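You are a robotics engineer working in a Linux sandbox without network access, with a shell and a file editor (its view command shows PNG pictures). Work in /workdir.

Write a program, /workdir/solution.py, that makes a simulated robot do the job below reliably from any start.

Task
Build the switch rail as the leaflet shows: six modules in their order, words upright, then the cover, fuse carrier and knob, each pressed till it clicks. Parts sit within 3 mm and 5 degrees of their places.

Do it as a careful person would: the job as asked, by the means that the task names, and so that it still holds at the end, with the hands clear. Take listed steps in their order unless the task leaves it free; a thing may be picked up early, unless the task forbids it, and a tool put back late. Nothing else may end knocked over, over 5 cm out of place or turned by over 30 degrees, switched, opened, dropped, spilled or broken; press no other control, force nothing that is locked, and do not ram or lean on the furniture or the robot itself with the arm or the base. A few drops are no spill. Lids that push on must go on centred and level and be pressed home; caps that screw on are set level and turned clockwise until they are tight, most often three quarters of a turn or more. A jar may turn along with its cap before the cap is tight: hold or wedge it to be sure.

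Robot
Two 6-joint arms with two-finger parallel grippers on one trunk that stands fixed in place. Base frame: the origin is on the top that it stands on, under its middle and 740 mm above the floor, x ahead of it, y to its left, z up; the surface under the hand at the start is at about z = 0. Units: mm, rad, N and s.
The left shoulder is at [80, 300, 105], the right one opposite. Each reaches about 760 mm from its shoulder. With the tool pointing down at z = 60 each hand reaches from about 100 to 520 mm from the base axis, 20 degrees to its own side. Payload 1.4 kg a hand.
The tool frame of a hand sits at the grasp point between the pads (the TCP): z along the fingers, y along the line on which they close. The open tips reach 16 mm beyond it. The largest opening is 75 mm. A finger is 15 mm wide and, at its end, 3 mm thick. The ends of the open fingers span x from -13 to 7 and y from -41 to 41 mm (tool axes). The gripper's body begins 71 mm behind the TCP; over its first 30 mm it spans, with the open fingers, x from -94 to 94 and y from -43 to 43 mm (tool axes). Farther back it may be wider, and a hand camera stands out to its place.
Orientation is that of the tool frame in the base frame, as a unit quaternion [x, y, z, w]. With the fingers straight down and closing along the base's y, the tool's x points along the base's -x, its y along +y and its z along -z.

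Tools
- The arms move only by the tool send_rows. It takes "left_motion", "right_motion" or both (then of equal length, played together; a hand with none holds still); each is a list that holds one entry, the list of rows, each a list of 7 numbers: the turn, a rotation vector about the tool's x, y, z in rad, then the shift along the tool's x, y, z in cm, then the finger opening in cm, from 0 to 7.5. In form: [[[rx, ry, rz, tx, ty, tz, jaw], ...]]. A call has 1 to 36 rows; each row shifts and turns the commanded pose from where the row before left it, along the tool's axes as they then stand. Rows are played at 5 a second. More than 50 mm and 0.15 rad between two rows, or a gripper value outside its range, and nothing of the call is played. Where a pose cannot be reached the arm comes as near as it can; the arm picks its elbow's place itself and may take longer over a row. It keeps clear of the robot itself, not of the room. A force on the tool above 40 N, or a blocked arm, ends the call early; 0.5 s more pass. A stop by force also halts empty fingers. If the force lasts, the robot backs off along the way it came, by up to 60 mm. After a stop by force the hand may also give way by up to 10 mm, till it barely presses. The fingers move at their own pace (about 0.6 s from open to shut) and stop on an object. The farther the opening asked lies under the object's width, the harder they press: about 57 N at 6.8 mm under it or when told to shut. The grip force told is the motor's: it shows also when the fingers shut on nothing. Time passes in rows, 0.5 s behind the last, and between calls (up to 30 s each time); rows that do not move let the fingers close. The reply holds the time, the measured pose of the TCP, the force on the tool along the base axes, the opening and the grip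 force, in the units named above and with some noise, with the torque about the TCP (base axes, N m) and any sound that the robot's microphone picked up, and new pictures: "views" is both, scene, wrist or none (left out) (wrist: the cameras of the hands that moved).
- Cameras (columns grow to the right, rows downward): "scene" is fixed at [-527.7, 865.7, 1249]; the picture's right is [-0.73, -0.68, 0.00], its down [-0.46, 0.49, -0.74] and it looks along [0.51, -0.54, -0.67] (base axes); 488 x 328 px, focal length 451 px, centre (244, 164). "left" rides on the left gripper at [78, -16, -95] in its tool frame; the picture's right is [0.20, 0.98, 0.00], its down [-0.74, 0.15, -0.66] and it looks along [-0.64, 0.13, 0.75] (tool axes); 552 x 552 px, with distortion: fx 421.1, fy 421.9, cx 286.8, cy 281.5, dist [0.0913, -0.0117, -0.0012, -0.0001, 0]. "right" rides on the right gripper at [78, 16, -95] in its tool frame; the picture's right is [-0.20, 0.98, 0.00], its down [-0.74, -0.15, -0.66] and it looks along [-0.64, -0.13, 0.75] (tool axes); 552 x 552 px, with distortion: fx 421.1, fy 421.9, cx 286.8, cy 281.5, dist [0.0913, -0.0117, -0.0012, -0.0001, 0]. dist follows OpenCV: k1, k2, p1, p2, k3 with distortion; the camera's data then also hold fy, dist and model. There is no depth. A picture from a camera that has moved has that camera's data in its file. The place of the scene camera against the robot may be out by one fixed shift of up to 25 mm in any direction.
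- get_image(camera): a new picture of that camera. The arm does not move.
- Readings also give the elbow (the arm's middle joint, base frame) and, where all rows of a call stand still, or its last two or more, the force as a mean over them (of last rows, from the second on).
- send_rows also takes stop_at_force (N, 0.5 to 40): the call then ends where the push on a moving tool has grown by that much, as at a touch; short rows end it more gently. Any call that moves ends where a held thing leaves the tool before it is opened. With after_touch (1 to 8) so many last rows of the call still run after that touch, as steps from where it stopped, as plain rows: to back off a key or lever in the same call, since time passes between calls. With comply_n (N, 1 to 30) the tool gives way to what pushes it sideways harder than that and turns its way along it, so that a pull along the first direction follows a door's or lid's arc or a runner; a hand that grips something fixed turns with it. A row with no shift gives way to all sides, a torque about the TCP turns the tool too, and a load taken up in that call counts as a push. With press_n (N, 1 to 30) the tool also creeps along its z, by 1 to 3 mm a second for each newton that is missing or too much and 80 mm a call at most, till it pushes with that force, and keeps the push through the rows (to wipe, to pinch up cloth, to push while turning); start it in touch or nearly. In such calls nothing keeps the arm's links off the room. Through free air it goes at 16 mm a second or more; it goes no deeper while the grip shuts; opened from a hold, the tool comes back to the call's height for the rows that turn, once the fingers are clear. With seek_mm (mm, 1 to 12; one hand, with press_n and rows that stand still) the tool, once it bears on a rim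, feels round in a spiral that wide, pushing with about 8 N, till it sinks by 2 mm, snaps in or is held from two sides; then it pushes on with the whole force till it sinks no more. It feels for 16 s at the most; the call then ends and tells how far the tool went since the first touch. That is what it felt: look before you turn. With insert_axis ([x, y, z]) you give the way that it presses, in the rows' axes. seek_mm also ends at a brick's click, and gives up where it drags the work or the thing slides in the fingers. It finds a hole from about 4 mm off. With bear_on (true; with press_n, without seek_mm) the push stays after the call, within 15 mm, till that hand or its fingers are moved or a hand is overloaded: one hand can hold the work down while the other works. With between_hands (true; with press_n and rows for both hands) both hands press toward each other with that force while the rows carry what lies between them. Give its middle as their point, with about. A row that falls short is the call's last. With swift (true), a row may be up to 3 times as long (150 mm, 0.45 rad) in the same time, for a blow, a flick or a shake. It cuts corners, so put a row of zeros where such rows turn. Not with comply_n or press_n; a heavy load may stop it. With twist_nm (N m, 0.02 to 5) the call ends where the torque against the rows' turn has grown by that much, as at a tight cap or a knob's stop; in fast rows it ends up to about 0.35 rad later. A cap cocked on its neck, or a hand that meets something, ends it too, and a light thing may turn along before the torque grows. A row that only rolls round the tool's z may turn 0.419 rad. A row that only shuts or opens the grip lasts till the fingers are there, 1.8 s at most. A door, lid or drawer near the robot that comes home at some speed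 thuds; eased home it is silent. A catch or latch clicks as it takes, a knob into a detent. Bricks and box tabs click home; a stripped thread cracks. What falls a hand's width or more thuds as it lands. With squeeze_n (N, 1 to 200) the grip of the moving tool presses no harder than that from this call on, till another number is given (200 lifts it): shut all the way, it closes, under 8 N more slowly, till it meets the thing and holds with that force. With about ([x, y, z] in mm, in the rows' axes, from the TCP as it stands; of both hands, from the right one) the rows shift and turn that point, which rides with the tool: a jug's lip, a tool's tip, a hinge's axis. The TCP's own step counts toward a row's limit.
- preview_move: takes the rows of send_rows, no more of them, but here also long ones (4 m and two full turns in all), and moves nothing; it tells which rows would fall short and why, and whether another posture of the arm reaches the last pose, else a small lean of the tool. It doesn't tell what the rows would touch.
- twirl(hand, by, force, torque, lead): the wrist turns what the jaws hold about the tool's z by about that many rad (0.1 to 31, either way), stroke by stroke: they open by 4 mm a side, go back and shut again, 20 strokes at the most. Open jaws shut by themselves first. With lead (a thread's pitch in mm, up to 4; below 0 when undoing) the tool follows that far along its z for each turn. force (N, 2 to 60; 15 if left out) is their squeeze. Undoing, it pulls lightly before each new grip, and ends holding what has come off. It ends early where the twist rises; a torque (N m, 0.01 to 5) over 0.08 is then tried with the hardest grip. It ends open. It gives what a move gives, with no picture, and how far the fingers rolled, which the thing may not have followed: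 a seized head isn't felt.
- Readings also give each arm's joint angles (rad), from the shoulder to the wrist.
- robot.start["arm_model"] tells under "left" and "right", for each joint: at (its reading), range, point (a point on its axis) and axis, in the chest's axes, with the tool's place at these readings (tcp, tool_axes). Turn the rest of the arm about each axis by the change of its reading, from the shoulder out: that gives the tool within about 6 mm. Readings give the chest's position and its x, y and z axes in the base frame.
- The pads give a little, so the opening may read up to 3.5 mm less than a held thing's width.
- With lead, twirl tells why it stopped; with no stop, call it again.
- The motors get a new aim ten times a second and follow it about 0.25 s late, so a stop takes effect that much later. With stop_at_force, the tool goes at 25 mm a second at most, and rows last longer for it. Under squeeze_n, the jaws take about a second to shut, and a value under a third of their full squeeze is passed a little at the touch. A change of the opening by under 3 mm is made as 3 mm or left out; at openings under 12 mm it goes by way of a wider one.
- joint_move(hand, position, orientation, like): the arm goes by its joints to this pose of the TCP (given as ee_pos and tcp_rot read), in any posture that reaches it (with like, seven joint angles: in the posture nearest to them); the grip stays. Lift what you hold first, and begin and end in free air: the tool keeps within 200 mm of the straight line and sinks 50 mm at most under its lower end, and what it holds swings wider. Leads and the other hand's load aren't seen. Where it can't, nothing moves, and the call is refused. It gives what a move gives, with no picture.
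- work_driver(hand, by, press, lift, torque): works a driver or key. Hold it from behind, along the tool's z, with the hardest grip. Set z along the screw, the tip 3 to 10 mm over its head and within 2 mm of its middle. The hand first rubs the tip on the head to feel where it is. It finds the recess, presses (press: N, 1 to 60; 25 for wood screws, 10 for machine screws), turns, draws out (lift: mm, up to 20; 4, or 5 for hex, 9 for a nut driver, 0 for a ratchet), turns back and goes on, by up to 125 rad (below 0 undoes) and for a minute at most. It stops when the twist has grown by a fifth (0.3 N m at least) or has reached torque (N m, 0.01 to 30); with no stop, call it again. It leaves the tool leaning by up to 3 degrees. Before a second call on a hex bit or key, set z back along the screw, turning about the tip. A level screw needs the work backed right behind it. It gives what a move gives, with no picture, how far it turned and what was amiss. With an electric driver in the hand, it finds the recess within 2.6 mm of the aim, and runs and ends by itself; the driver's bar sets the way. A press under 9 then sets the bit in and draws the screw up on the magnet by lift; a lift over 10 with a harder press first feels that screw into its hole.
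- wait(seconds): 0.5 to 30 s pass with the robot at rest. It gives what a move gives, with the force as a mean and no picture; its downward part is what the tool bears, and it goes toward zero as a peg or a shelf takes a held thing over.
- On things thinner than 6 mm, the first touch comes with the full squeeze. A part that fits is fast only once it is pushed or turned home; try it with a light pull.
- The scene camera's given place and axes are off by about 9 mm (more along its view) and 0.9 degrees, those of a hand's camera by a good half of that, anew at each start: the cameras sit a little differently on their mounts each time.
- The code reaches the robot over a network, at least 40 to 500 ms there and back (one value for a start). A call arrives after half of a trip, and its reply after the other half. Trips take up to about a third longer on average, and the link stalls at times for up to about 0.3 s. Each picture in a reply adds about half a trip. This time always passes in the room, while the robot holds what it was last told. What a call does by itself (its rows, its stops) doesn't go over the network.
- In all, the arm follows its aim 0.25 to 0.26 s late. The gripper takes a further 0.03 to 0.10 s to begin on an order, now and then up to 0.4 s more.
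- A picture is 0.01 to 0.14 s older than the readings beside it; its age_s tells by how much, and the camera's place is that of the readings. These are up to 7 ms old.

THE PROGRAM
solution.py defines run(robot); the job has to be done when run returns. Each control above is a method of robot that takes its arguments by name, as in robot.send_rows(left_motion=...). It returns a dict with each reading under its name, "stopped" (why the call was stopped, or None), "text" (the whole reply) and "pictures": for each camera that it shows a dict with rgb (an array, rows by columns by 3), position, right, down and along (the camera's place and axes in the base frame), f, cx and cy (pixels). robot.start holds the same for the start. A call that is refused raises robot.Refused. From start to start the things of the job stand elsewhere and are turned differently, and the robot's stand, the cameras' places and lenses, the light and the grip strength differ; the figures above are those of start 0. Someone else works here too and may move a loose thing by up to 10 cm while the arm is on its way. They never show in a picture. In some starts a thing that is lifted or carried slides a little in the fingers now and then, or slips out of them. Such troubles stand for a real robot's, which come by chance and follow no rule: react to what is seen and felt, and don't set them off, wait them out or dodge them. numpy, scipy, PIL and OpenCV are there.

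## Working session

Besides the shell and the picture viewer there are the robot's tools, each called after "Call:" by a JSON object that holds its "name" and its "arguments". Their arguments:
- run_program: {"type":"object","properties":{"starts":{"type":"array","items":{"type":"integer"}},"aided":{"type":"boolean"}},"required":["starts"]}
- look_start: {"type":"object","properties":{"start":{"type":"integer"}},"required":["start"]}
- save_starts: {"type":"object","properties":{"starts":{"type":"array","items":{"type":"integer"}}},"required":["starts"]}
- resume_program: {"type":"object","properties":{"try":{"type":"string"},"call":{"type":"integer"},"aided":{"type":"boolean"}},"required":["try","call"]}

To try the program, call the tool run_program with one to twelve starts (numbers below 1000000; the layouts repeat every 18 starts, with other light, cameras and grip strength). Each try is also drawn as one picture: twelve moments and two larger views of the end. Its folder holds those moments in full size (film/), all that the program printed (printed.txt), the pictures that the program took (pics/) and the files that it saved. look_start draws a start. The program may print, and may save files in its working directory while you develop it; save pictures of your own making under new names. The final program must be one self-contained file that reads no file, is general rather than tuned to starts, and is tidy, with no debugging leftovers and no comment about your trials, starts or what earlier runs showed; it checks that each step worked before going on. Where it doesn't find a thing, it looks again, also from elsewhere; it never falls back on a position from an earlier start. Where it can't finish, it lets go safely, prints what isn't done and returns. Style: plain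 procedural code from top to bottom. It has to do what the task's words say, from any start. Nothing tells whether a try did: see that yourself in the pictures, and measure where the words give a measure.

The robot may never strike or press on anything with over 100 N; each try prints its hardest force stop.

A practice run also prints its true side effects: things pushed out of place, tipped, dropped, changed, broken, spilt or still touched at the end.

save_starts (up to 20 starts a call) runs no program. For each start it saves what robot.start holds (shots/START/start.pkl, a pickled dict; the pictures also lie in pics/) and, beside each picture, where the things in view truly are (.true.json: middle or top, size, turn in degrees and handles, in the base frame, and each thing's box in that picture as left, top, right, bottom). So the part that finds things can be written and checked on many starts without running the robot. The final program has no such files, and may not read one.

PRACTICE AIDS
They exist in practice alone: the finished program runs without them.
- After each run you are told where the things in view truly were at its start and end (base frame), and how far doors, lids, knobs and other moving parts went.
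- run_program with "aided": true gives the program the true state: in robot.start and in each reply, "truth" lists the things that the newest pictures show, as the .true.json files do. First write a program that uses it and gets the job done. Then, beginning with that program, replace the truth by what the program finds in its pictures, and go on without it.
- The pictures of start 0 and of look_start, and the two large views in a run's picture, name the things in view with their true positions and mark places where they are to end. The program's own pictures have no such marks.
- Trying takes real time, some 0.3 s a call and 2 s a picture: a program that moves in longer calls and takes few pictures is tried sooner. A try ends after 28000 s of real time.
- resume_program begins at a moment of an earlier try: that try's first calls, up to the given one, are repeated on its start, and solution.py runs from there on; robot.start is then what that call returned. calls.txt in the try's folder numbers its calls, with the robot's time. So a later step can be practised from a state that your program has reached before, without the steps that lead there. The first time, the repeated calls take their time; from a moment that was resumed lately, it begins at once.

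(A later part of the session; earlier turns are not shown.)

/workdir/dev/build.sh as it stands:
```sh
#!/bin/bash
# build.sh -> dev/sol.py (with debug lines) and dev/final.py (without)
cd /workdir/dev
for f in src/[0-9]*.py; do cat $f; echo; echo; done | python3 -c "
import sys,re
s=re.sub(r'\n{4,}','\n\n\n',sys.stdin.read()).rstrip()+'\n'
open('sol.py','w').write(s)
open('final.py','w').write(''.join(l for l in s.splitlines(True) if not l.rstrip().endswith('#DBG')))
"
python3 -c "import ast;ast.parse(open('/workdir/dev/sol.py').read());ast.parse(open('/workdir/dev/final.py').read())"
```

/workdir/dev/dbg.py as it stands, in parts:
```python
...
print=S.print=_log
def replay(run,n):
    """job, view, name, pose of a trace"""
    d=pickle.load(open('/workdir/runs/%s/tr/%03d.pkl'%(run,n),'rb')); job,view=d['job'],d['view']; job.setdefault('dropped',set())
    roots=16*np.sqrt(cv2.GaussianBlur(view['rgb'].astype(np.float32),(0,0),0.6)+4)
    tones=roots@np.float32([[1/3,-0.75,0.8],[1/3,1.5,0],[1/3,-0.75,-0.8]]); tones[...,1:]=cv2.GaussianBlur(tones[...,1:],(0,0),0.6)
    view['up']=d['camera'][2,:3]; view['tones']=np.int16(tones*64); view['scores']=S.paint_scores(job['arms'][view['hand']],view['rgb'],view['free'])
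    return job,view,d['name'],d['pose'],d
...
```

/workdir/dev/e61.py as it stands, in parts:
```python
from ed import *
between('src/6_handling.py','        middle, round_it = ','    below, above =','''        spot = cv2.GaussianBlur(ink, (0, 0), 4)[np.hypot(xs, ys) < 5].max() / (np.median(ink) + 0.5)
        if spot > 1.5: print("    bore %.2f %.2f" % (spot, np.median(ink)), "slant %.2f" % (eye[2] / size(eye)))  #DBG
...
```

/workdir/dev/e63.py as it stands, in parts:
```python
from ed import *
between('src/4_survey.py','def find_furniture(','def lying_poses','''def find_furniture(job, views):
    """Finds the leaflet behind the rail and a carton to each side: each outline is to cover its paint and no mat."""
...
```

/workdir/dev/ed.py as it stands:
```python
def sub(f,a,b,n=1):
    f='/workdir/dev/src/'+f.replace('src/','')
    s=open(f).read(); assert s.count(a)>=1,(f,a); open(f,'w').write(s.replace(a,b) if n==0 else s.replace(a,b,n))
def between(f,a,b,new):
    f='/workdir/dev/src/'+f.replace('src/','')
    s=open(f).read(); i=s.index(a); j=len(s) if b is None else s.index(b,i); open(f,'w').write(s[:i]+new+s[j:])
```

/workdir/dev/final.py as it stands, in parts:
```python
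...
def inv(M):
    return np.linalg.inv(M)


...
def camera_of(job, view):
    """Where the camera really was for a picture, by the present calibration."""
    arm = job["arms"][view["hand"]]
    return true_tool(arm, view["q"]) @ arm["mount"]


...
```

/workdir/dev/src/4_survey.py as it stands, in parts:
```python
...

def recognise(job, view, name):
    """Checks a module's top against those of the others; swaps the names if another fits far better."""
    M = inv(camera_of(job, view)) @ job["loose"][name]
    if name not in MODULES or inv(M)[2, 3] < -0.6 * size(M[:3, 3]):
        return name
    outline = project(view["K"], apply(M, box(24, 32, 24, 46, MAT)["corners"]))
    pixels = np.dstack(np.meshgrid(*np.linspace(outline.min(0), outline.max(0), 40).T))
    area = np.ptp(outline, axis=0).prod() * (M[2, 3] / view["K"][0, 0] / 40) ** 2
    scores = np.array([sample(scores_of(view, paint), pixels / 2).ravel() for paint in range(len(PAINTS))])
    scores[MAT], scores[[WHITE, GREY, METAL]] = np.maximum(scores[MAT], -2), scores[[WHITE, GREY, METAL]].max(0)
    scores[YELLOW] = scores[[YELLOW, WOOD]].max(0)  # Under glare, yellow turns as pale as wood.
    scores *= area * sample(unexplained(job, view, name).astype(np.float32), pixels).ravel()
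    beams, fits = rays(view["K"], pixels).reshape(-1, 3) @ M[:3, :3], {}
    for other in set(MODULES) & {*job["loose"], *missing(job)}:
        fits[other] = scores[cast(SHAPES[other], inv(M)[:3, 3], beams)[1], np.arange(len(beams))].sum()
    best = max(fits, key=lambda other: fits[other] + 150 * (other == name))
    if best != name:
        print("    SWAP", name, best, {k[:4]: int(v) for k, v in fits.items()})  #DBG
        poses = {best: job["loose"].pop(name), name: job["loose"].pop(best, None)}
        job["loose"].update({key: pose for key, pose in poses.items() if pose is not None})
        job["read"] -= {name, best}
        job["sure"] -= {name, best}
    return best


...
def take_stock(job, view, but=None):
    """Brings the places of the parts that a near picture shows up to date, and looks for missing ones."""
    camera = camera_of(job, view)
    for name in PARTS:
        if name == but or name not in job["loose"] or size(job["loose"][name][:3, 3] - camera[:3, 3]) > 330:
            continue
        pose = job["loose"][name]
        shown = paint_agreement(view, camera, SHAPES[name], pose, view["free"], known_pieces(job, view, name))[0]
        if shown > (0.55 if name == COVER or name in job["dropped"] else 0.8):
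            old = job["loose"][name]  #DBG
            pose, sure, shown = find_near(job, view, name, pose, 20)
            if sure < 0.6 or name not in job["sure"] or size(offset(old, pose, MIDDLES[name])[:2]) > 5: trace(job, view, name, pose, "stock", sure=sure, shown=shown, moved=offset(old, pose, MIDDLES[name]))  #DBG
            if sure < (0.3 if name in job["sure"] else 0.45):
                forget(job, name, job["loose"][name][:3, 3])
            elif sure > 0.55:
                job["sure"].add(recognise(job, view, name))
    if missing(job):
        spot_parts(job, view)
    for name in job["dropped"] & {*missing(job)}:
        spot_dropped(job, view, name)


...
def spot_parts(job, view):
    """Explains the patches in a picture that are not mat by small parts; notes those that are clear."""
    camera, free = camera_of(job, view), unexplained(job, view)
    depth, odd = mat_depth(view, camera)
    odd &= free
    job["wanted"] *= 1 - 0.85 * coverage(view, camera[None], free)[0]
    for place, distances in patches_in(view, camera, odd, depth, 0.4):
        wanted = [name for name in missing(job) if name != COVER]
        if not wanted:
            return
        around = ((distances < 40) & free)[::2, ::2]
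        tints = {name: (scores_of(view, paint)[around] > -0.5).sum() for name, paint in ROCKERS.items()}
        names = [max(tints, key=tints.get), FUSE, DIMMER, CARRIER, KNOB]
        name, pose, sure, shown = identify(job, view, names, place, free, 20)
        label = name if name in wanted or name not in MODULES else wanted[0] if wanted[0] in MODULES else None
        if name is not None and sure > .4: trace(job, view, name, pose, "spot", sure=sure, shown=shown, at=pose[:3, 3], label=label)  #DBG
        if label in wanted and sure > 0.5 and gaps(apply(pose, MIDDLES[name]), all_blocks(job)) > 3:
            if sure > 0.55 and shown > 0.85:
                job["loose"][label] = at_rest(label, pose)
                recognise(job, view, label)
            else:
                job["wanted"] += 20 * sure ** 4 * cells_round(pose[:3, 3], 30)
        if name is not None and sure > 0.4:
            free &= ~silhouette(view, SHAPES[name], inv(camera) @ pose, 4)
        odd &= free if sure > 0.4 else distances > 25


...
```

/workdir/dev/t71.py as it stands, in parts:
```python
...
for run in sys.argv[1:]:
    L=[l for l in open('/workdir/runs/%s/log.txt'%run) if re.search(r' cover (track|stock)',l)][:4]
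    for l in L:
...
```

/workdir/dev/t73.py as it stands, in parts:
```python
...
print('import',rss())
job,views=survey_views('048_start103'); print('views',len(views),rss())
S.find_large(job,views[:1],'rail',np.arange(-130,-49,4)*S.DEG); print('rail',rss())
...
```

```bash
cd /workdir/dev; cat > e1.py <<'E'
from ed import *
sub('4_survey.py','''    scores[YELLOW] = scores[[YELLOW, WOOD]].max(0)  # Under glare, yellow turns as pale as wood.
''','')
sub('4_survey.py','''def recognise(job, view, name):
    """Checks a module's top against those of the others; swaps the names if another fits far better."""
    M = inv(camera_of(job, view)) @ job["loose"][name]
''','''def recognise(job, view, name, pose):
    """Checks the top of a module seen at the pose against the others'; swaps the names if one fits far better."""
    M = inv(camera_of(job, view)) @ pose
''')
sub('4_survey.py','''        poses = {best: job["loose"].pop(name), name: job["loose"].pop(best, None)}
        job["loose"].update({key: pose for key, pose in poses.items() if pose is not None})
''','''        places = {best: job["loose"].pop(name), name: job["loose"].pop(best, None)}
        job["loose"].update({key: place for key, place in places.items() if place is not None})
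''')
sub('4_survey.py','recognise(job, view, name))','recognise(job, view, name, pose))')
sub('4_survey.py','recognise(job, view, label)','recognise(job, view, label, pose)')
sub('6_handling.py','recognise(job, view, name)','recognise(job, view, name, pose)')
E
python3 e1.py; ./build.sh; grep -n "recognise(" final.py; cat > t74.py <<'E'
from dbg import *
from builtins import print
S.print=print
import glob,re
job,view,name,pose,d=replay('048_start105',94); print(S.recognise(job,view,name,pose))
job,view,name,pose,d=replay('048_start105',100); print(S.recognise(job,view,name,pose))
cnt=0
for run in ('048_start103','048_start104','048_start106','048_start108','048_start110','048_start111','048_start113','048_start114'):
    for l in open('/workdir/runs/%s/log.txt'%run):
        if re.search(r' (yellow|white |grey d|blue f) track',l):
            job,view,name,pose,d=replay(run,int(l.split()[0]))
            if name in job['loose']:
                cnt+=1
                if S.recognise(job,view,name,pose)!=name: print(run,l)
print(cnt)
E
python3 t74.py; rm -f log.txt
```

```text
1231:def recognise(job, view, name, pose):
1302:                job["sure"].add(recognise(job, view, name, pose))
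1348:                recognise(job, view, label, pose)
1726:    if recognise(job, view, name, pose) != name:
yellow hood module
    SWAP yellow hood module grey dimmer module {'grey': -327, 'yell': -484}
grey dimmer module
250
```

Call:
{"name": "run_program", "arguments": {"starts": [115,109]}}

```text
start 115: the program ran to its end; ended at 1604 s after 713 calls; force stops 0; side effects: none; picture: runs/049_start115/film.png
truly, at the start (base frame, mm): white fuse module middle [390.0, -131.0, 17.0], turned 137.0 degrees; red oven module middle [145.0, -224.0, 14.0], turned 35.0 degrees; blue fridge module middle [235.0, 140.0, 14.0], turned -35.0 degrees; green washer module middle [140.0, -139.0, 14.0], turned 161.0 degrees; yellow hood module middle [401.0, 331.0, 14.0], turned -131.0 degrees; grey dimmer module middle [365.0, 52.0, 14.0], turned -39.0 degrees; switch rail cover middle [370.0, -268.0, 4.0], turned 173.0 degrees; black fuse carrier middle [350.0, -378.0, 10.0], turned -21.0 degrees; dimmer knob middle [436.0, 67.0, 9.0], turned -21.0 degrees; rail housing carton middle [515.0, 460.0, 30.0], turned -92.0 degrees; rail module carton middle [515.0, -540.0, 30.0], turned -88.0 degrees; switch rail leaflet middle [624.0, -40.0, 133.0], turned -90.0 degrees
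truly, at the end (base frame, mm): white fuse module middle [300.0, 38.0, 37.0], turned -90.0 degrees; red oven module middle [300.0, 7.0, 40.0], turned -90.0 degrees; blue fridge module middle [300.0, -25.0, 40.0], turned -90.0 degrees; green washer module middle [300.0, -56.0, 40.0], turned -90.0 degrees; yellow hood module middle [300.0, -87.0, 40.0], turned -90.0 degrees; grey dimmer module middle [300.0, -118.0, 43.0], turned 90.0 degrees; switch rail cover middle [300.0, -40.0, 48.0], turned -90.0 degrees; black fuse carrier middle [301.0, 38.0, 55.0], turned -90.0 degrees; dimmer knob middle [300.0, -118.0, 62.0], turned 12.0 degrees; rail housing carton middle [515.0, 460.0, 30.0], turned -92.0 degrees; rail module carton middle [515.0, -540.0, 30.0], turned -88.0 degrees
All nine parts are fitted.
== setbacks 4 cpu 259 wall 1305 rss 286

start 109: the program ran to its end; ended at 1163 s after 565 calls; force stops 0; side effects: none; picture: runs/049_start109/film.png
truly, at the start (base frame, mm): white fuse module middle [200.0, -219.0, 17.0], turned -67.0 degrees; red oven module middle [339.0, -268.0, 14.0], turned 97.0 degrees; blue fridge module middle [378.0, 190.0, 14.0], turned -49.0 degrees; green washer module middle [271.0, -337.0, 14.0], turned -115.0 degrees; yellow hood module middle [319.0, 55.0, 14.0], turned -169.0 degrees; grey dimmer module middle [187.0, 20.0, 14.0], turned -99.0 degrees; switch rail cover middle [343.0, -113.0, 4.0], turned -86.0 degrees; black fuse carrier middle [159.0, -64.0, 10.0], turned 84.0 degrees; dimmer knob middle [240.0, 182.0, 9.0], turned -106.0 degrees; rail module carton middle [465.0, -490.0, 30.0], turned -88.0 degrees; switch rail leaflet middle [551.0, -121.0, 133.0], turned -97.0 degrees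; rail housing carton middle [465.0, 510.0, 30.0], turned -92.0 degrees
truly, at the end (base frame, mm): blue fridge module middle [250.0, 26.0, 40.0], turned -90.0 degrees; green washer module middle [250.0, -6.0, 40.0], turned -90.0 degrees; yellow hood module middle [250.0, -36.0, 40.0], turned -90.0 degrees; grey dimmer module middle [250.0, -68.0, 43.0], turned -90.0 degrees; switch rail cover middle [250.0, 10.0, 48.0], turned -90.0 degrees; dimmer knob middle [250.0, -68.0, 62.0], turned -140.0 degrees; rail module carton middle [465.0, -490.0, 30.0], turned -88.0 degrees
All nine parts are fitted.
== setbacks 4 cpu 195 wall 973 rss 281
```

```bash
cd /workdir; cat solution.py; ls runs | tail -4; for s in 115 109; do echo "-- $s"; grep -h "SLIP\|Trying\|UNSETTLED\|SHORT\|SWAP\|pop\|EXPLORE" runs/049_start$s/log.txt | cut -c1-130; echo "probes $(grep -c probe runs/049_start$s/log.txt) plans $(grep -c PLAN runs/049_start$s/log.txt)"; done; grep " cover \(track\|stock\)" runs/049_start109/log.txt | cut -c1-120
```

```text
import sys,os,resource; sys.path.insert(0,'/workdir/dev')
from dbg import *
def run(robot):
    try: S.run(robot)
    finally: print('== setbacks',SB[0],'cpu %.0f wall %.0f rss %d'%(time.process_time(),time.time()-T0,resource.getrusage(0).ru_maxrss>>10))
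048_start113
048_start114
049_start109
049_start115
-- 115
    UNSETTLED [-0.49 -0.98 -4.05 -0.24  0.15  0.09] [ 1.08  1.06  0.73  0.74  1.07 -0.58] (array([ 1.08,  1.06,  0.74,  0.73,  1.0
Trying again: the right hand does not get there.
Trying again: the left hand did not get there (stopped in row 12 (left hand): the held thing left the tool; the commanded pose is 
    SLIP yellow hood module at [295.01 293.25 106.03] after 6.2 s
Trying again: the left hand did not get there (stopped in row 6 (left hand): the held thing left the tool; the commanded pose is n
    SLIP yellow hood module at [320.43 117.14 100.58] after 4.8 s
    UNSETTLED [ 2.04  1.88  4.26  0.46 -0.35 -0.08] [1.05 0.92 1.01 0.61 2.07 0.64] (array([1.05, 0.92, 0.99, 0.62, 2.07, 0.64]), 
Trying again: the right hand does not get there.
probes 17 plans 27
-- 109
Trying again: the right hand did not get there (stopped in row 5 (right hand): the held thing left the tool; the commanded pose is
    SLIP cover at [333.7  -90.74 153.62] after 5.4 s
Trying again: the right hand did not get there (stopped in row 8 (right hand): the held thing left the tool; the commanded pose is
    SLIP cover at [268.54 -19.65 128.56] after 6.1 s
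Trying again: the cover lies differently.
Trying again: the left hand met something.
probes 9 plans 24
 20 t264 r cover stock sure=0.91 shown=1 moved=[3.2 -0.7 -1.6 0.1 0.2 0.8]
117 t845 r cover track sure=0.97 shown=0.98 moved=[-1.6 -0.4 -2.2 0.6 0.6 0.0]
118 t847 r cover track sure=0.97 shown=0.97 moved=[-0.3 0.2 0.2 0.0 0.2 0.0]
119 t850 r cover track sure=0.95 shown=0.82 moved=[0.0 -0.2 -0.1 0.2 0.1 -0.0]
121 t867 r cover stock sure=0.94 shown=1 moved=[1.2 -1.6 -1.6 0.0 -0.1 -0.3]
122 t872 r cover track sure=0.96 shown=0.98 moved=[0.5 0.5 -2.0 0.7 0.5 0.1]
123 t873 r cover track sure=0.97 shown=0.94 moved=[0.1 -0.4 -0.2 0.1 0.1 -0.0]
124 t876 r cover track sure=0.96 shown=0.83 moved=[-0.5 0.3 0.0 0.0 0.1 0.2]
126 t893 r cover stock sure=0.49 shown=1 moved=[-2.3 5.1 -13.6 0.2 -7.0 -1.3]
127 t898 r cover stock sure=0.74 shown=1 moved=[12.3 4.1 -10.0 1.2 -1.6 3.1]
128 t906 r cover track sure=0.73 shown=0.83 moved=[-12.9 -10.5 -17.3 -1.2 -47.7 -8.7]
129 t929 l cover track sure=0.75 shown=0.48 moved=[0.8 -14.8 -2.6 0.0 0.1 -0.1]
130 t932 l cover track sure=0.54 shown=0.60 moved=[-0.7 -12.5 0.2 0.1 -0.0 -0.1]
131 t937 l cover track sure=0.38 shown=0.74 moved=[0.5 -12.8 -0.3 -0.3 -0.1 -0.2]
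132 t965 r cover track sure=0.67 shown=1 moved=[39.1 41.9 4.2 0.4 2.7 0.8]
133 t972 r cover track sure=0.95 shown=1 moved=[5.5 -0.4 -5.5 -0.2 -1.6 -0.6]
134 t974 r cover track sure=0.96 shown=1 moved=[-0.3 1.5 0.3 0.0 -0.5 0.2]
135 t979 r cover track sure=0.94 shown=1 moved=[0.0 -0.1 -0.7 -0.0 -0.2 0.0]
137 t992 r cover track sure=0.95 shown=1 moved=[-0.4 0.1 -1.6 0.2 0.5 0.3]
138 t999 r cover track sure=0.96 shown=1 moved=[-0.6 0.8 -2.4 0.6 0.4 0.1]
139 t1000 r cover track sure=0.96 shown=0.96 moved=[-0.2 0.5 0.0 0.1 0.2 0.0]
140 t1004 r cover track sure=0.95 shown=0.81 moved=[0.7 -1.6 0.0 0.1 -0.0 -0.3]
```

```bash
cd /workdir; ls; cat solution.py | head -50; ls dev
```

```text
dev
pics
runs
shots
solution.py
start0
import sys,os,resource; sys.path.insert(0,'/workdir/dev')
from dbg import *
def run(robot):
    try: S.run(robot)
    finally: print('== setbacks',SB[0],'cpu %.0f wall %.0f rss %d'%(time.process_time(),time.time()-T0,resource.getrusage(0).ru_maxrss>>10))
__pycache__
arm.py
ba.py
ba2.py
ba3.py
bench.py
build.sh
crop.py
dbg.py
e1.py
e50.py
e51.py
e52.py
e53.py
e54.py
e60.py
e61.py
e62.py
e63.py
ed.py
final.py
geo.py
hobs.pkl
hobs2.pkl
kin.py
knobs.pkl
lg.py
lib.py
lying.pkl
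mast.npy
mast.py
mast2.py
mont.py
ov.py
p1.txt
p2.txt
plan_all.txt
plan_old.txt
plot.py
prev.pkl
prevR.npy
sag.npy
sag.py
sol.py
src
src_bak_ctx6
src_bak_ctx7
src_bak_ctx8
sv.py
t1.py
t10.py
t11.py
t12.py
t13.py
t2.py
t3.py
t4.py
t40.py
t41.py
t42.py
t43.py
t44.py
t45.py
t46.py
t47.py
t48.py
t49.py
t5.py
t50.py
t51.py
t52.py
t53.py
t54.py
t55.py
t56.py
t57.py
t58.py
t59.py
t6.py
t60.py
t61.py
t61.txt
t62.py
t63.py
t64.py
t65.py
t66.py
t67.py
t7.py
t70.py
t71.py
t72.py
t73.py
t74.py
t8.py
t9.py
tplan.py
tplan2.py
trk.py
v
wrap_chaos.py
wrap_full.py
x_slip.py
zoom.py
```

```bash
cd /workdir/dev; ./build.sh; wc final.py; sed -n 1,420p final.py
```

```text
  2091  13704 103020 final.py
"""Builds the appliance switch rail: six modules, the cover, the fuse carrier and the knob.

The hand cameras are calibrated on the fingers and the arms on the rail. Every part is found by
fitting its shape to the pictures, regrasped on the mat until it can be taken from above the right
way round, steered into its seat by sight and pressed till it clicks. Units: mm, rad and N.
"""
from itertools import islice, product

import cv2
import numpy as np
from scipy.optimize import minimize
from scipy.sparse.csgraph import dijkstra
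from scipy.spatial import cKDTree
from scipy.spatial.transform import Rotation

DEG = np.pi / 180
HANDS = ("left", "right")
OTHER = {"left": "right", "right": "left"}
DOWN = np.diag([-1.0, 1.0, -1.0])
TIP = 16


class Setback(Exception):
    """A step did not work out; the caller looks again and plans anew."""


class Lost(Setback):
    """A part is not where it was thought to be."""


class Unseen(Setback):
    """A part does not show anywhere on the mat."""


# ---------------------------------------------------------------- poses

def spin(axis, angle):
    """Rotation matrices about the x (0), y (1) or z (2) axis."""
    angle = np.asarray(angle, float)
    i, j = (axis + 1) % 3, (axis + 2) % 3
    R = np.zeros(angle.shape + (3, 3))
    R[..., axis, axis] = 1
    R[..., i, i] = R[..., j, j] = np.cos(angle)
    R[..., j, i], R[..., i, j] = np.sin(angle), -np.sin(angle)
    return R


def turn(vector):
    return Rotation.from_rotvec(vector).as_matrix()


def rotvec(R):
    return Rotation.from_matrix(R).as_rotvec()


def frame(R=np.eye(3), p=(0, 0, 0)):
    """The 4 by 4 poses with rotations R and positions p."""
    R, p = np.asarray(R), np.asarray(p)
    M = np.zeros(np.broadcast_shapes(R.shape[:-2], p.shape[:-1]) + (4, 4))
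    M[..., :3, :3], M[..., :3, 3], M[..., 3, 3] = R, p, 1
    return M


def shift(x=0, y=0, z=0):
    return frame(p=(x, y, z))


HALF_TURN = frame(spin(2, np.pi))


def inv(M):
    return np.linalg.inv(M)


def apply(M, points):
    """The points (n, 3) as moved by one pose or by each of many."""
    points = np.asarray(points, float)
    if points.ndim == 1:
        return M[..., :3, :3] @ points + M[..., :3, 3]
    return points @ np.swapaxes(M[..., :3, :3], -1, -2) + M[..., None, :3, 3]


def nudge(M, step, pivot):
    """M shifted by step[:3] and turned by step[3:] about the pivot."""
    R = turn(step[3:])
    return frame(R, pivot - R @ pivot + step[:3]) @ M


def offset(A, B, at=(0, 0, 0)):
    """The shift (of their own point `at`) and the turn that take pose A to pose B."""
    return np.r_[apply(B, at) - apply(A, at), rotvec(B[:3, :3] @ A[:3, :3].T)]


def size(vector):
    return float(np.linalg.norm(vector))


def in_batches(function, items, count):
    """The function's results for the items, worked out so many at a time to spare memory."""
    return np.concatenate([function(items[first:first + count]) for first in range(0, len(items), count)])


# ---------------------------------------------------------------- shapes

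(MAT, BLACK, WHITE, GREY, RED, BLUE, GREEN, YELLOW, WOOD, CARD, ORANGE, SLATE, PAPER, METAL,
 LIT_BLACK, LIT_WHITE, LIT_GREY, DIM_WHITE, DIM_GREY, MIRROR) = range(20)

# Mean and spread of log brightness, greenness and warmth, each against the mat's.
PAINTS = np.array([
    [[-0.15, 0.000, 0.00], [0.45, 0.022, 0.045]],
    [[-1.10, -0.100, -0.01], [0.45, 0.050, 0.075]],
    [[0.25, -0.107, 0.035], [0.40, 0.026, 0.055]],
    [[-0.15, -0.112, -0.02], [0.35, 0.026, 0.055]],
    [[-0.60, -0.480, 0.95], [0.45, 0.140, 0.300]],
    [[-0.45, -0.170, -0.80], [0.45, 0.060, 0.260]],
    [[-0.40, 0.450, -0.18], [0.45, 0.170, 0.130]],
    [[-0.35, 0.390, 1.40], [0.45, 0.140, 0.330]],
    [[-0.20, -0.047, 0.50], [0.45, 0.030, 0.100]],
    [[-0.25, -0.110, 0.68], [0.45, 0.040, 0.170]],
    [[-0.20, -0.200, 1.35], [0.45, 0.090, 0.300]],
    [[-0.30, -0.120, -0.04], [0.35, 0.026, 0.055]],
    [[0.15, -0.105, 0.08], [0.40, 0.028, 0.070]],
    [[0.10, -0.112, 0.00], [0.85, 0.030, 0.060]],
    [[-0.70, -0.115, 0.00], [0.30, 0.035, 0.055]],
    [[0.42, -0.108, 0.03], [0.33, 0.026, 0.055]],
    [[0.05, -0.115, -0.03], [0.28, 0.026, 0.055]],
    [[-0.15, -0.085, 0.045], [0.35, 0.028, 0.055]],
    [[-0.55, -0.085, -0.02], [0.33, 0.030, 0.055]],
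    [[-0.30, -0.035, -0.01], [0.65, 0.055, 0.065]]], np.float32)

# What each paint looks like on upright faces and on faces that look up.
SHADES = np.tile(np.arange(len(PAINTS)), (2, 1))
SHADES[0, [WHITE, GREY]] = DIM_WHITE, DIM_GREY
SHADES[1, [BLACK, WHITE, GREY, MIRROR]] = LIT_BLACK, LIT_WHITE, LIT_GREY, METAL


def solid(low, high, paint, side=None):
    """The convex piece between two matching flat outlines."""
    low, high = np.array(low, float), np.array(high, float)
    corners = np.vstack([low, high])
    cap = np.cross(low[1] - low[0], low[2] - low[1])
    normals = np.vstack([np.cross(np.roll(low, -1, 0) - low, high - low), cap, cap])
    anchors = np.vstack([low, high[0], low[0]])
    outward = np.sign(((anchors - corners.mean(0)) * normals).sum(1))
    normals *= (outward / np.linalg.norm(normals, axis=1))[:, None]
    return dict(corners=corners, normals=normals, offsets=(normals * anchors).sum(1),
                starts=np.vstack([low, high, low]),
                ends=np.vstack([np.roll(low, -1, 0), np.roll(high, -1, 0), high]),
                paints=np.array([paint if side is None else side] * len(low) + [paint] * 2))


def box(sx, sy, z0, z1, paint, side=None, x=0, y=0, taper=0):
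    """An sx by sy block from height z0 to z1, its foot drawn in by taper; side is the paint of its sides."""
    signs = np.array([[-1, -1, 0], [1, -1, 0], [1, 1, 0], [-1, 1, 0]])
    outline = signs * [sx / 2, sy / 2, 0]
    return solid(outline - taper * signs + [x, y, z0], outline + [x, y, z1], paint, side)


def drum(d0, d1, z0, z1, paint, side=None, sides=20):
    """A round piece of diameter d0 at height z0 and d1 at z1."""
    ring = spin(2, np.arange(sides) * 2 * np.pi / sides)[:, :, 0] / 2
    return solid(ring * d0 + [0, 0, z0], ring * d1 + [0, 0, z1], paint, side)


def pierced(sx, sy, hx, hy, places, z0, z1, paint, side=None):
    """A slab with a row of hx by hy holes."""
    bounds = np.r_[-sx / 2, np.add.outer(places, [-hx / 2, hx / 2]).ravel(), sx / 2].reshape(-1, 2)
    return ([box(sx, (sy - hy) / 2, z0, z1, paint, side, y=s * (sy + hy) / 4) for s in (-1, 1)]
            + [box(b - a, hy, z0, z1, paint, side, x=(a + b) / 2) for a, b in bounds])


def moved(pieces, M):
    out = []
    for piece in pieces:
        normals = piece["normals"] @ M[:3, :3].T
        out.append(dict(piece, normals=normals, offsets=piece["offsets"] + normals @ M[:3, 3],
                        **{key: apply(M, piece[key]) for key in ("corners", "starts", "ends")}))
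    return out


def corners_of(pieces):
    return np.vstack([piece["corners"] for piece in pieces])


def middle_of(pieces):
    corners = corners_of(pieces)
    return (corners.min(0) + corners.max(0)) / 2


def module(paint, *top):
    """A module: x across it, y towards the top of its word, z up from its foot."""
    return [box(21.8, 39.8, 0, 1.9, BLACK, taper=1.8), box(21.8, 39.8, 1.9, 21.7, BLACK),
            box(27.9, 45.9, 21.7, 24, paint), *top]


def bezel(paint):
    return [box(24.1, 32.1, 24, 31.4, paint), box(21, 29, 31.4, 33.1, paint, taper=-1.55)]


def fingers(opening):
    """Both fingers in the tool frame, from their sections (z, x from, x to, inside, outside)."""
    sections = [(14, -5, 6, 0, 2.75), (-1.5, -19.2, 5.9, 0.15, 5.65), (-12.8, -29.6, 5.9, 0.9, 7.65),
                (-52.2, -65, 5.9, 3.3, 24.5), (-69.5, -94, 5.9, 3.3, 25)]
    out = []
    for s in (-1, 1):
        rings = [[[x, s * (opening / 2 + y), z] for x, y in ((a, i), (b, i), (b, o), (a, o))]
                 for z, a, b, i, o in sections]
        out += [solid(low, high, BLACK) for low, high in zip(rings, rings[1:])]
    return out


PITCH = 31
BAYS = (np.arange(6) - 2.5) * PITCH
RAIL_TOP = 42
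ROCKERS = {"red oven module": RED, "blue fridge module": BLUE,
           "green washer module": GREEN, "yellow hood module": YELLOW}
FUSE, DIMMER = "white fuse module", "grey dimmer module"
COVER, CARRIER, KNOB = "cover", "fuse carrier", "knob"
MODULES = [FUSE, *ROCKERS, DIMMER]
PARTS = [*MODULES, COVER, CARRIER, KNOB]

SHAPES = {
    FUSE: module(WHITE, *pierced(24, 32, 10.6, 25, [0], 24, 32.5, WHITE)),
    **{name: module(WHITE, *bezel(WHITE), box(18.6, 25.4, 33.1, 38.3, paint))
       for name, paint in ROCKERS.items()},
    DIMMER: module(GREY, *bezel(GREY), drum(5.9, 5.9, 33.1, 45.5, METAL, MIRROR, 12)),
    COVER: pierced(218, 58, 26, 33.8, BAYS, 0, 8, METAL, MIRROR),
    CARRIER: [box(9.8, 24.1, 0, 1.3, BLACK, taper=1.3), box(9.8, 24.1, 1.3, 7.8, BLACK), box(10, 18.2, 1.5, 7.3, CARD),
              box(15.9, 27, 7.8, 18, BLACK), box(13.7, 24.8, 18, 19, BLACK, taper=-1.1)],
    KNOB: [drum(27.4, 27.2, 0, 16.8, METAL, MIRROR), drum(27.2, 24.9, 16.8, 18, METAL, MIRROR)],
    "rail": [*pierced(211.7, 51.9, 22.5, 40.5, BAYS, 12, RAIL_TOP, SLATE, BLACK),
             box(207, 47, 12, RAIL_TOP - 23, BLACK), box(283, 80, 0.5, 12, WOOD),
             *[box(10.8, 47.8, RAIL_TOP, RAIL_TOP + 2, SLATE, BLACK, x=x) for x in (-99.7, 99.7)],
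             *[box(119.7, 12.6, 12, 22, WOOD, y=y) for y in (-32.7, 32.7)],
             *moved([drum(15, 20, 0, 22, ORANGE, sides=10)], frame(spin(1, 90 * DEG), (-128, 0, 27.5)))],
    "carton": [box(130, 360, 0, 60, CARD)],
    "leaflet": [*moved([box(420, 2, 0, 295, PAPER, y=1)], frame(spin(0, -26.1 * DEG))),
                box(420, 193, 0, 2, PAPER, y=96.5)],
}

# Where each part belongs in the rail's frame, whose x runs from the orange gland to the far end.
SEATS = {**{name: shift(x, 0, RAIL_TOP - 22) for name, x in zip(MODULES, BAYS)},
         COVER: shift(0, 0, RAIL_TOP + 2), CARRIER: shift(BAYS[0], 0, RAIL_TOP + 3),
         KNOB: shift(BAYS[5], 0, RAIL_TOP + 11)}


def rests_of(name):
    """The poses in which a part can lie on the mat, upright first."""
    if name in MODULES:
        tilts = [(1, 0), (1, -82.3), (1, 82.3), (0, 82.3), (0, -82.3), (1, 133 if name == DIMMER else 180)]
    elif name == CARRIER:
        tilts = [(1, 0), (1, 90), (1, -90), (1, 70.5), (1, -70.5), (0, 90), (0, -90), (1, 180)]
    else:
        tilts = [(1, 0), (1, 180), (1 if name == KNOB else 0, 90)]
    out = []
    for axis, angle in tilts:
        M = frame(spin(axis, angle * DEG))
        x, y, _ = apply(M, middle_of(SHAPES[name]))
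        out.append(shift(-x, -y, -apply(M, corners_of(SHAPES[name]))[:, 2].min()) @ M)
    return np.array(out)


RESTS = {name: rests_of(name) for name in PARTS}
MIDDLES = {name: middle_of(pieces) for name, pieces in SHAPES.items()}


def nearest_rest(name, pose):
    """The number of the way of lying that is most like the pose."""
    return int(np.argmax(RESTS[name][:, 2, :3] @ pose[2, :3]))


def at_rest(name, pose):
    """The nearest pose in which the part lies on the mat."""
    rest = RESTS[name][nearest_rest(name, pose)]
    R = pose[:3, :3] @ rest[:3, :3].T
    yaw = np.arctan2(R[1, 0] - R[0, 1], R[0, 0] + R[1, 1])
    return frame(spin(2, yaw), apply(pose, MIDDLES[name]) * [1, 1, 0]) @ rest


def perched(name, pose):
    """Whether the part leans on something or lies on top of it."""
    miss = offset(at_rest(name, pose), pose, MIDDLES[name])
    return miss[2] > 14 or size(miss[3:]) > (3 if name == COVER else 7) * DEG


def levelled(name, pose):
    """The pose as it is best remembered; the knob is rolled so that its y axis is level."""
    if name == KNOB and abs(pose[2, 2]) < 0.99:
        pose = pose @ frame(spin(2, np.arctan2(-pose[2, 1], -pose[2, 0])))
    return pose if perched(name, pose) else at_rest(name, pose)


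# ---------------------------------------------------------------- arms

HOME = np.array([0, 0, np.pi / 2, np.pi / 2, np.pi / 2, 0])
PARKED = np.array([-0.8, -0.2, 1.85, 1.25, np.pi / 2, 0])
JOINT_AXES = (2, 1, 1, 1, 0, 2)


def read_pose(reply, hand):
    return frame(Rotation.from_quat(reply[hand + "_tcp_rot"]).as_matrix(), reply[hand + "_ee_pos"])


def given_camera(picture):
    axes = np.c_[picture["right"], picture["down"], picture["along"]]
    return frame(Rotation.from_matrix(axes).as_matrix(), picture["position"])


def read_arm(start, hand):
    """The arm's geometry at the HOME angles, with room for its calibration."""
    model, joints = start["arm_model"][hand], [0, 1, 3, 4, 5, 6]
    chest = np.array(start["chest position"])
    points, axes = np.array(model["point"])[joints] + chest, np.array(model["axis"])[joints]
    M = np.eye(4)
    for i, angle in enumerate(HOME - np.array(model["at"])[joints]):
        step = nudge(np.eye(4), np.r_[0, 0, 0, axes[i] * angle], points[i])
        points[i], axes[i], M = apply(M, points[i]), M[:3, :3] @ axes[i], M @ step
    mount = inv(read_pose(start, hand)) @ given_camera(start["pictures"][hand])
    return dict(points=points, signs=np.round(axes.sum(1)), limits=np.array(model["range"])[joints],
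                tool=frame(DOWN, apply(M, np.array(model["tcp"]) + chest)), given_mount=mount,
                mount=mount, errors=np.zeros(15), jaw=75.0, mat=None, view=None, load=None)


def chain(arm, q):
    """The tool's pose and each joint's point and axis at the joint angles q."""
    M, points, axes = frame(p=np.zeros(q.shape[:-1] + (3,))), [], []
    for i, (point, axis, sign) in enumerate(zip(arm["points"], JOINT_AXES, arm["signs"])):
        points.append(apply(M, point))
        axes.append(M[..., :3, axis] * sign)
        R = spin(axis, sign * (q[..., i] - HOME[i]))
        M = M @ frame(R, point - R @ point)
    return M @ arm["tool"], np.stack(points, -2), np.stack(axes, -2)


def solve(arm, G):
    """The joint angles for tool poses G, and how far from full stretch the arm is."""
    p = arm["points"]
    wrist = np.array([p[5, 0], p[0, 1], p[4, 2]])
    R = G[..., :3, :3] @ DOWN
    W = G[..., :3, 3] + R @ (wrist - arm["tool"][:3, 3]) - [p[0, 0], p[0, 1], 0]
    yaw = np.arctan2(W[..., 1], W[..., 0])
    R = spin(2, -yaw) @ R
    pitch, roll = np.arctan2(R[..., 0, 2], R[..., 2, 2]), np.arctan2(R[..., 1, 0], R[..., 1, 1])
    lean = -np.arcsin(np.clip(R[..., 1, 2], -1, 1))
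    base, upper, fore, hand = (v[2] + 1j * v[0] for v in (p[1], p[2] - p[1], p[3] - p[2], wrist - p[3]))
    span = W[..., 2] + 1j * (np.hypot(W[..., 0], W[..., 1]) + p[0, 0]) - base - hand * np.exp(1j * pitch)
    bend = (abs(span) ** 2 - abs(upper) ** 2 - abs(fore) ** 2) / (2 * abs(upper) * abs(fore))
    elbow = np.arccos(np.clip(bend, -1, 1)) - np.angle(fore / upper)
    shoulder = np.angle(span / (upper + fore * np.exp(1j * elbow)))
    angles = np.stack([yaw, shoulder, elbow, pitch - shoulder - elbow, lean, roll], -1)
    return HOME + arm["signs"] * angles, 2 * (1 - abs(bend))


def trim_of(arm):
    """The errors are six of the joints, a shift and a turn of the tool, and a shift of the whole arm."""
    return frame(turn(arm["errors"][9:12]), arm["errors"][6:9])


def true_tool(arm, q):
    """Where the tool really is when the motors read q."""
    return shift(*arm["errors"][12:]) @ chain(arm, q + arm["errors"][:6])[0] @ trim_of(arm)


def reach(arm, G):
    """The motor angles that really put the tool at G, and their margin to the arm's limits."""
    q, slack = solve(arm, shift(*-arm["errors"][12:]) @ G @ inv(trim_of(arm)))
    q = q - arm["errors"][:6]
    return q, np.minimum(slack, np.minimum(q - arm["limits"][:, 0], arm["limits"][:, 1] - q).min(-1))


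def angles_now(job, hand):
    return solve(job["arms"][hand], read_pose(job["reply"], hand))[0]


def tool_now(job, hand):
    return true_tool(job["arms"][hand], angles_now(job, hand))


def width_now(job, hand):
    return job["reply"][hand + "_grip_width"]


# ---------------------------------------------------------------- clearance

def hand_balls(opening):
    """Balls (x, y, z, radius) that cover the gripper, its camera and the wrist."""
    balls = []
    for z in (TIP, 11, 6, 0, -6, -12, -22, -32, -42, -52, -62):
        back = np.interp(-z, [-TIP, 13, 52, 70], [-6, -30, -65, -94])
        thick = np.interp(-z, [-TIP, 13, 52], [3, 7.7, 24.5])
        balls += [(x, s * (opening / 2 + y), z, 0.07 * (TIP - z)) for s in (-1, 1)
                  for x in (6, (6 + back) / 2, back) for y in ([thick] if z < 0 else [0, thick])]
    balls += [(x, y, -84, 22) for x in (-80, -50, -20, 8) for y in (-52, -18, 18, 52)]
    balls += [(86, y, -109, 26) for y in (-16, 16)]
    return np.array(balls + [(45, 0, -118, 24), (-55, 0, -125, 50), (-44, 0, -195, 85)])


def block(M, pieces):
    """The box round some pieces, as (pose, half sizes, rounding)."""
    corners = corners_of(pieces)
    return M @ frame(p=middle_of(pieces)), np.ptp(corners, axis=0) / 2, 0


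def rod(a, b, radius):
    """The block that holds all points within the radius of the line from a to b."""
    a, b = np.array(a, float), np.array(b, float)
    R = Rotation.align_vectors([b - a], [[0, 0, 1]])[0].as_matrix()
    return frame(R, (a + b) / 2), np.array([0, 0, size(b - a) / 2]), radius


def trunk_blocks(job):
    """The robot's mast, and the posts and feet of its arms."""
    blocks = [rod((0, 0, -50), (0, 0, 400), 54)]
    for arm in job["arms"].values():
        x, y, _ = arm["points"][0]
        blocks += [rod((x, y, -50), (x + 10, y, 110), 36), (shift(x, y), np.array([40, 102, 8]), 0)]
    return blocks


def furniture_blocks(job):
```

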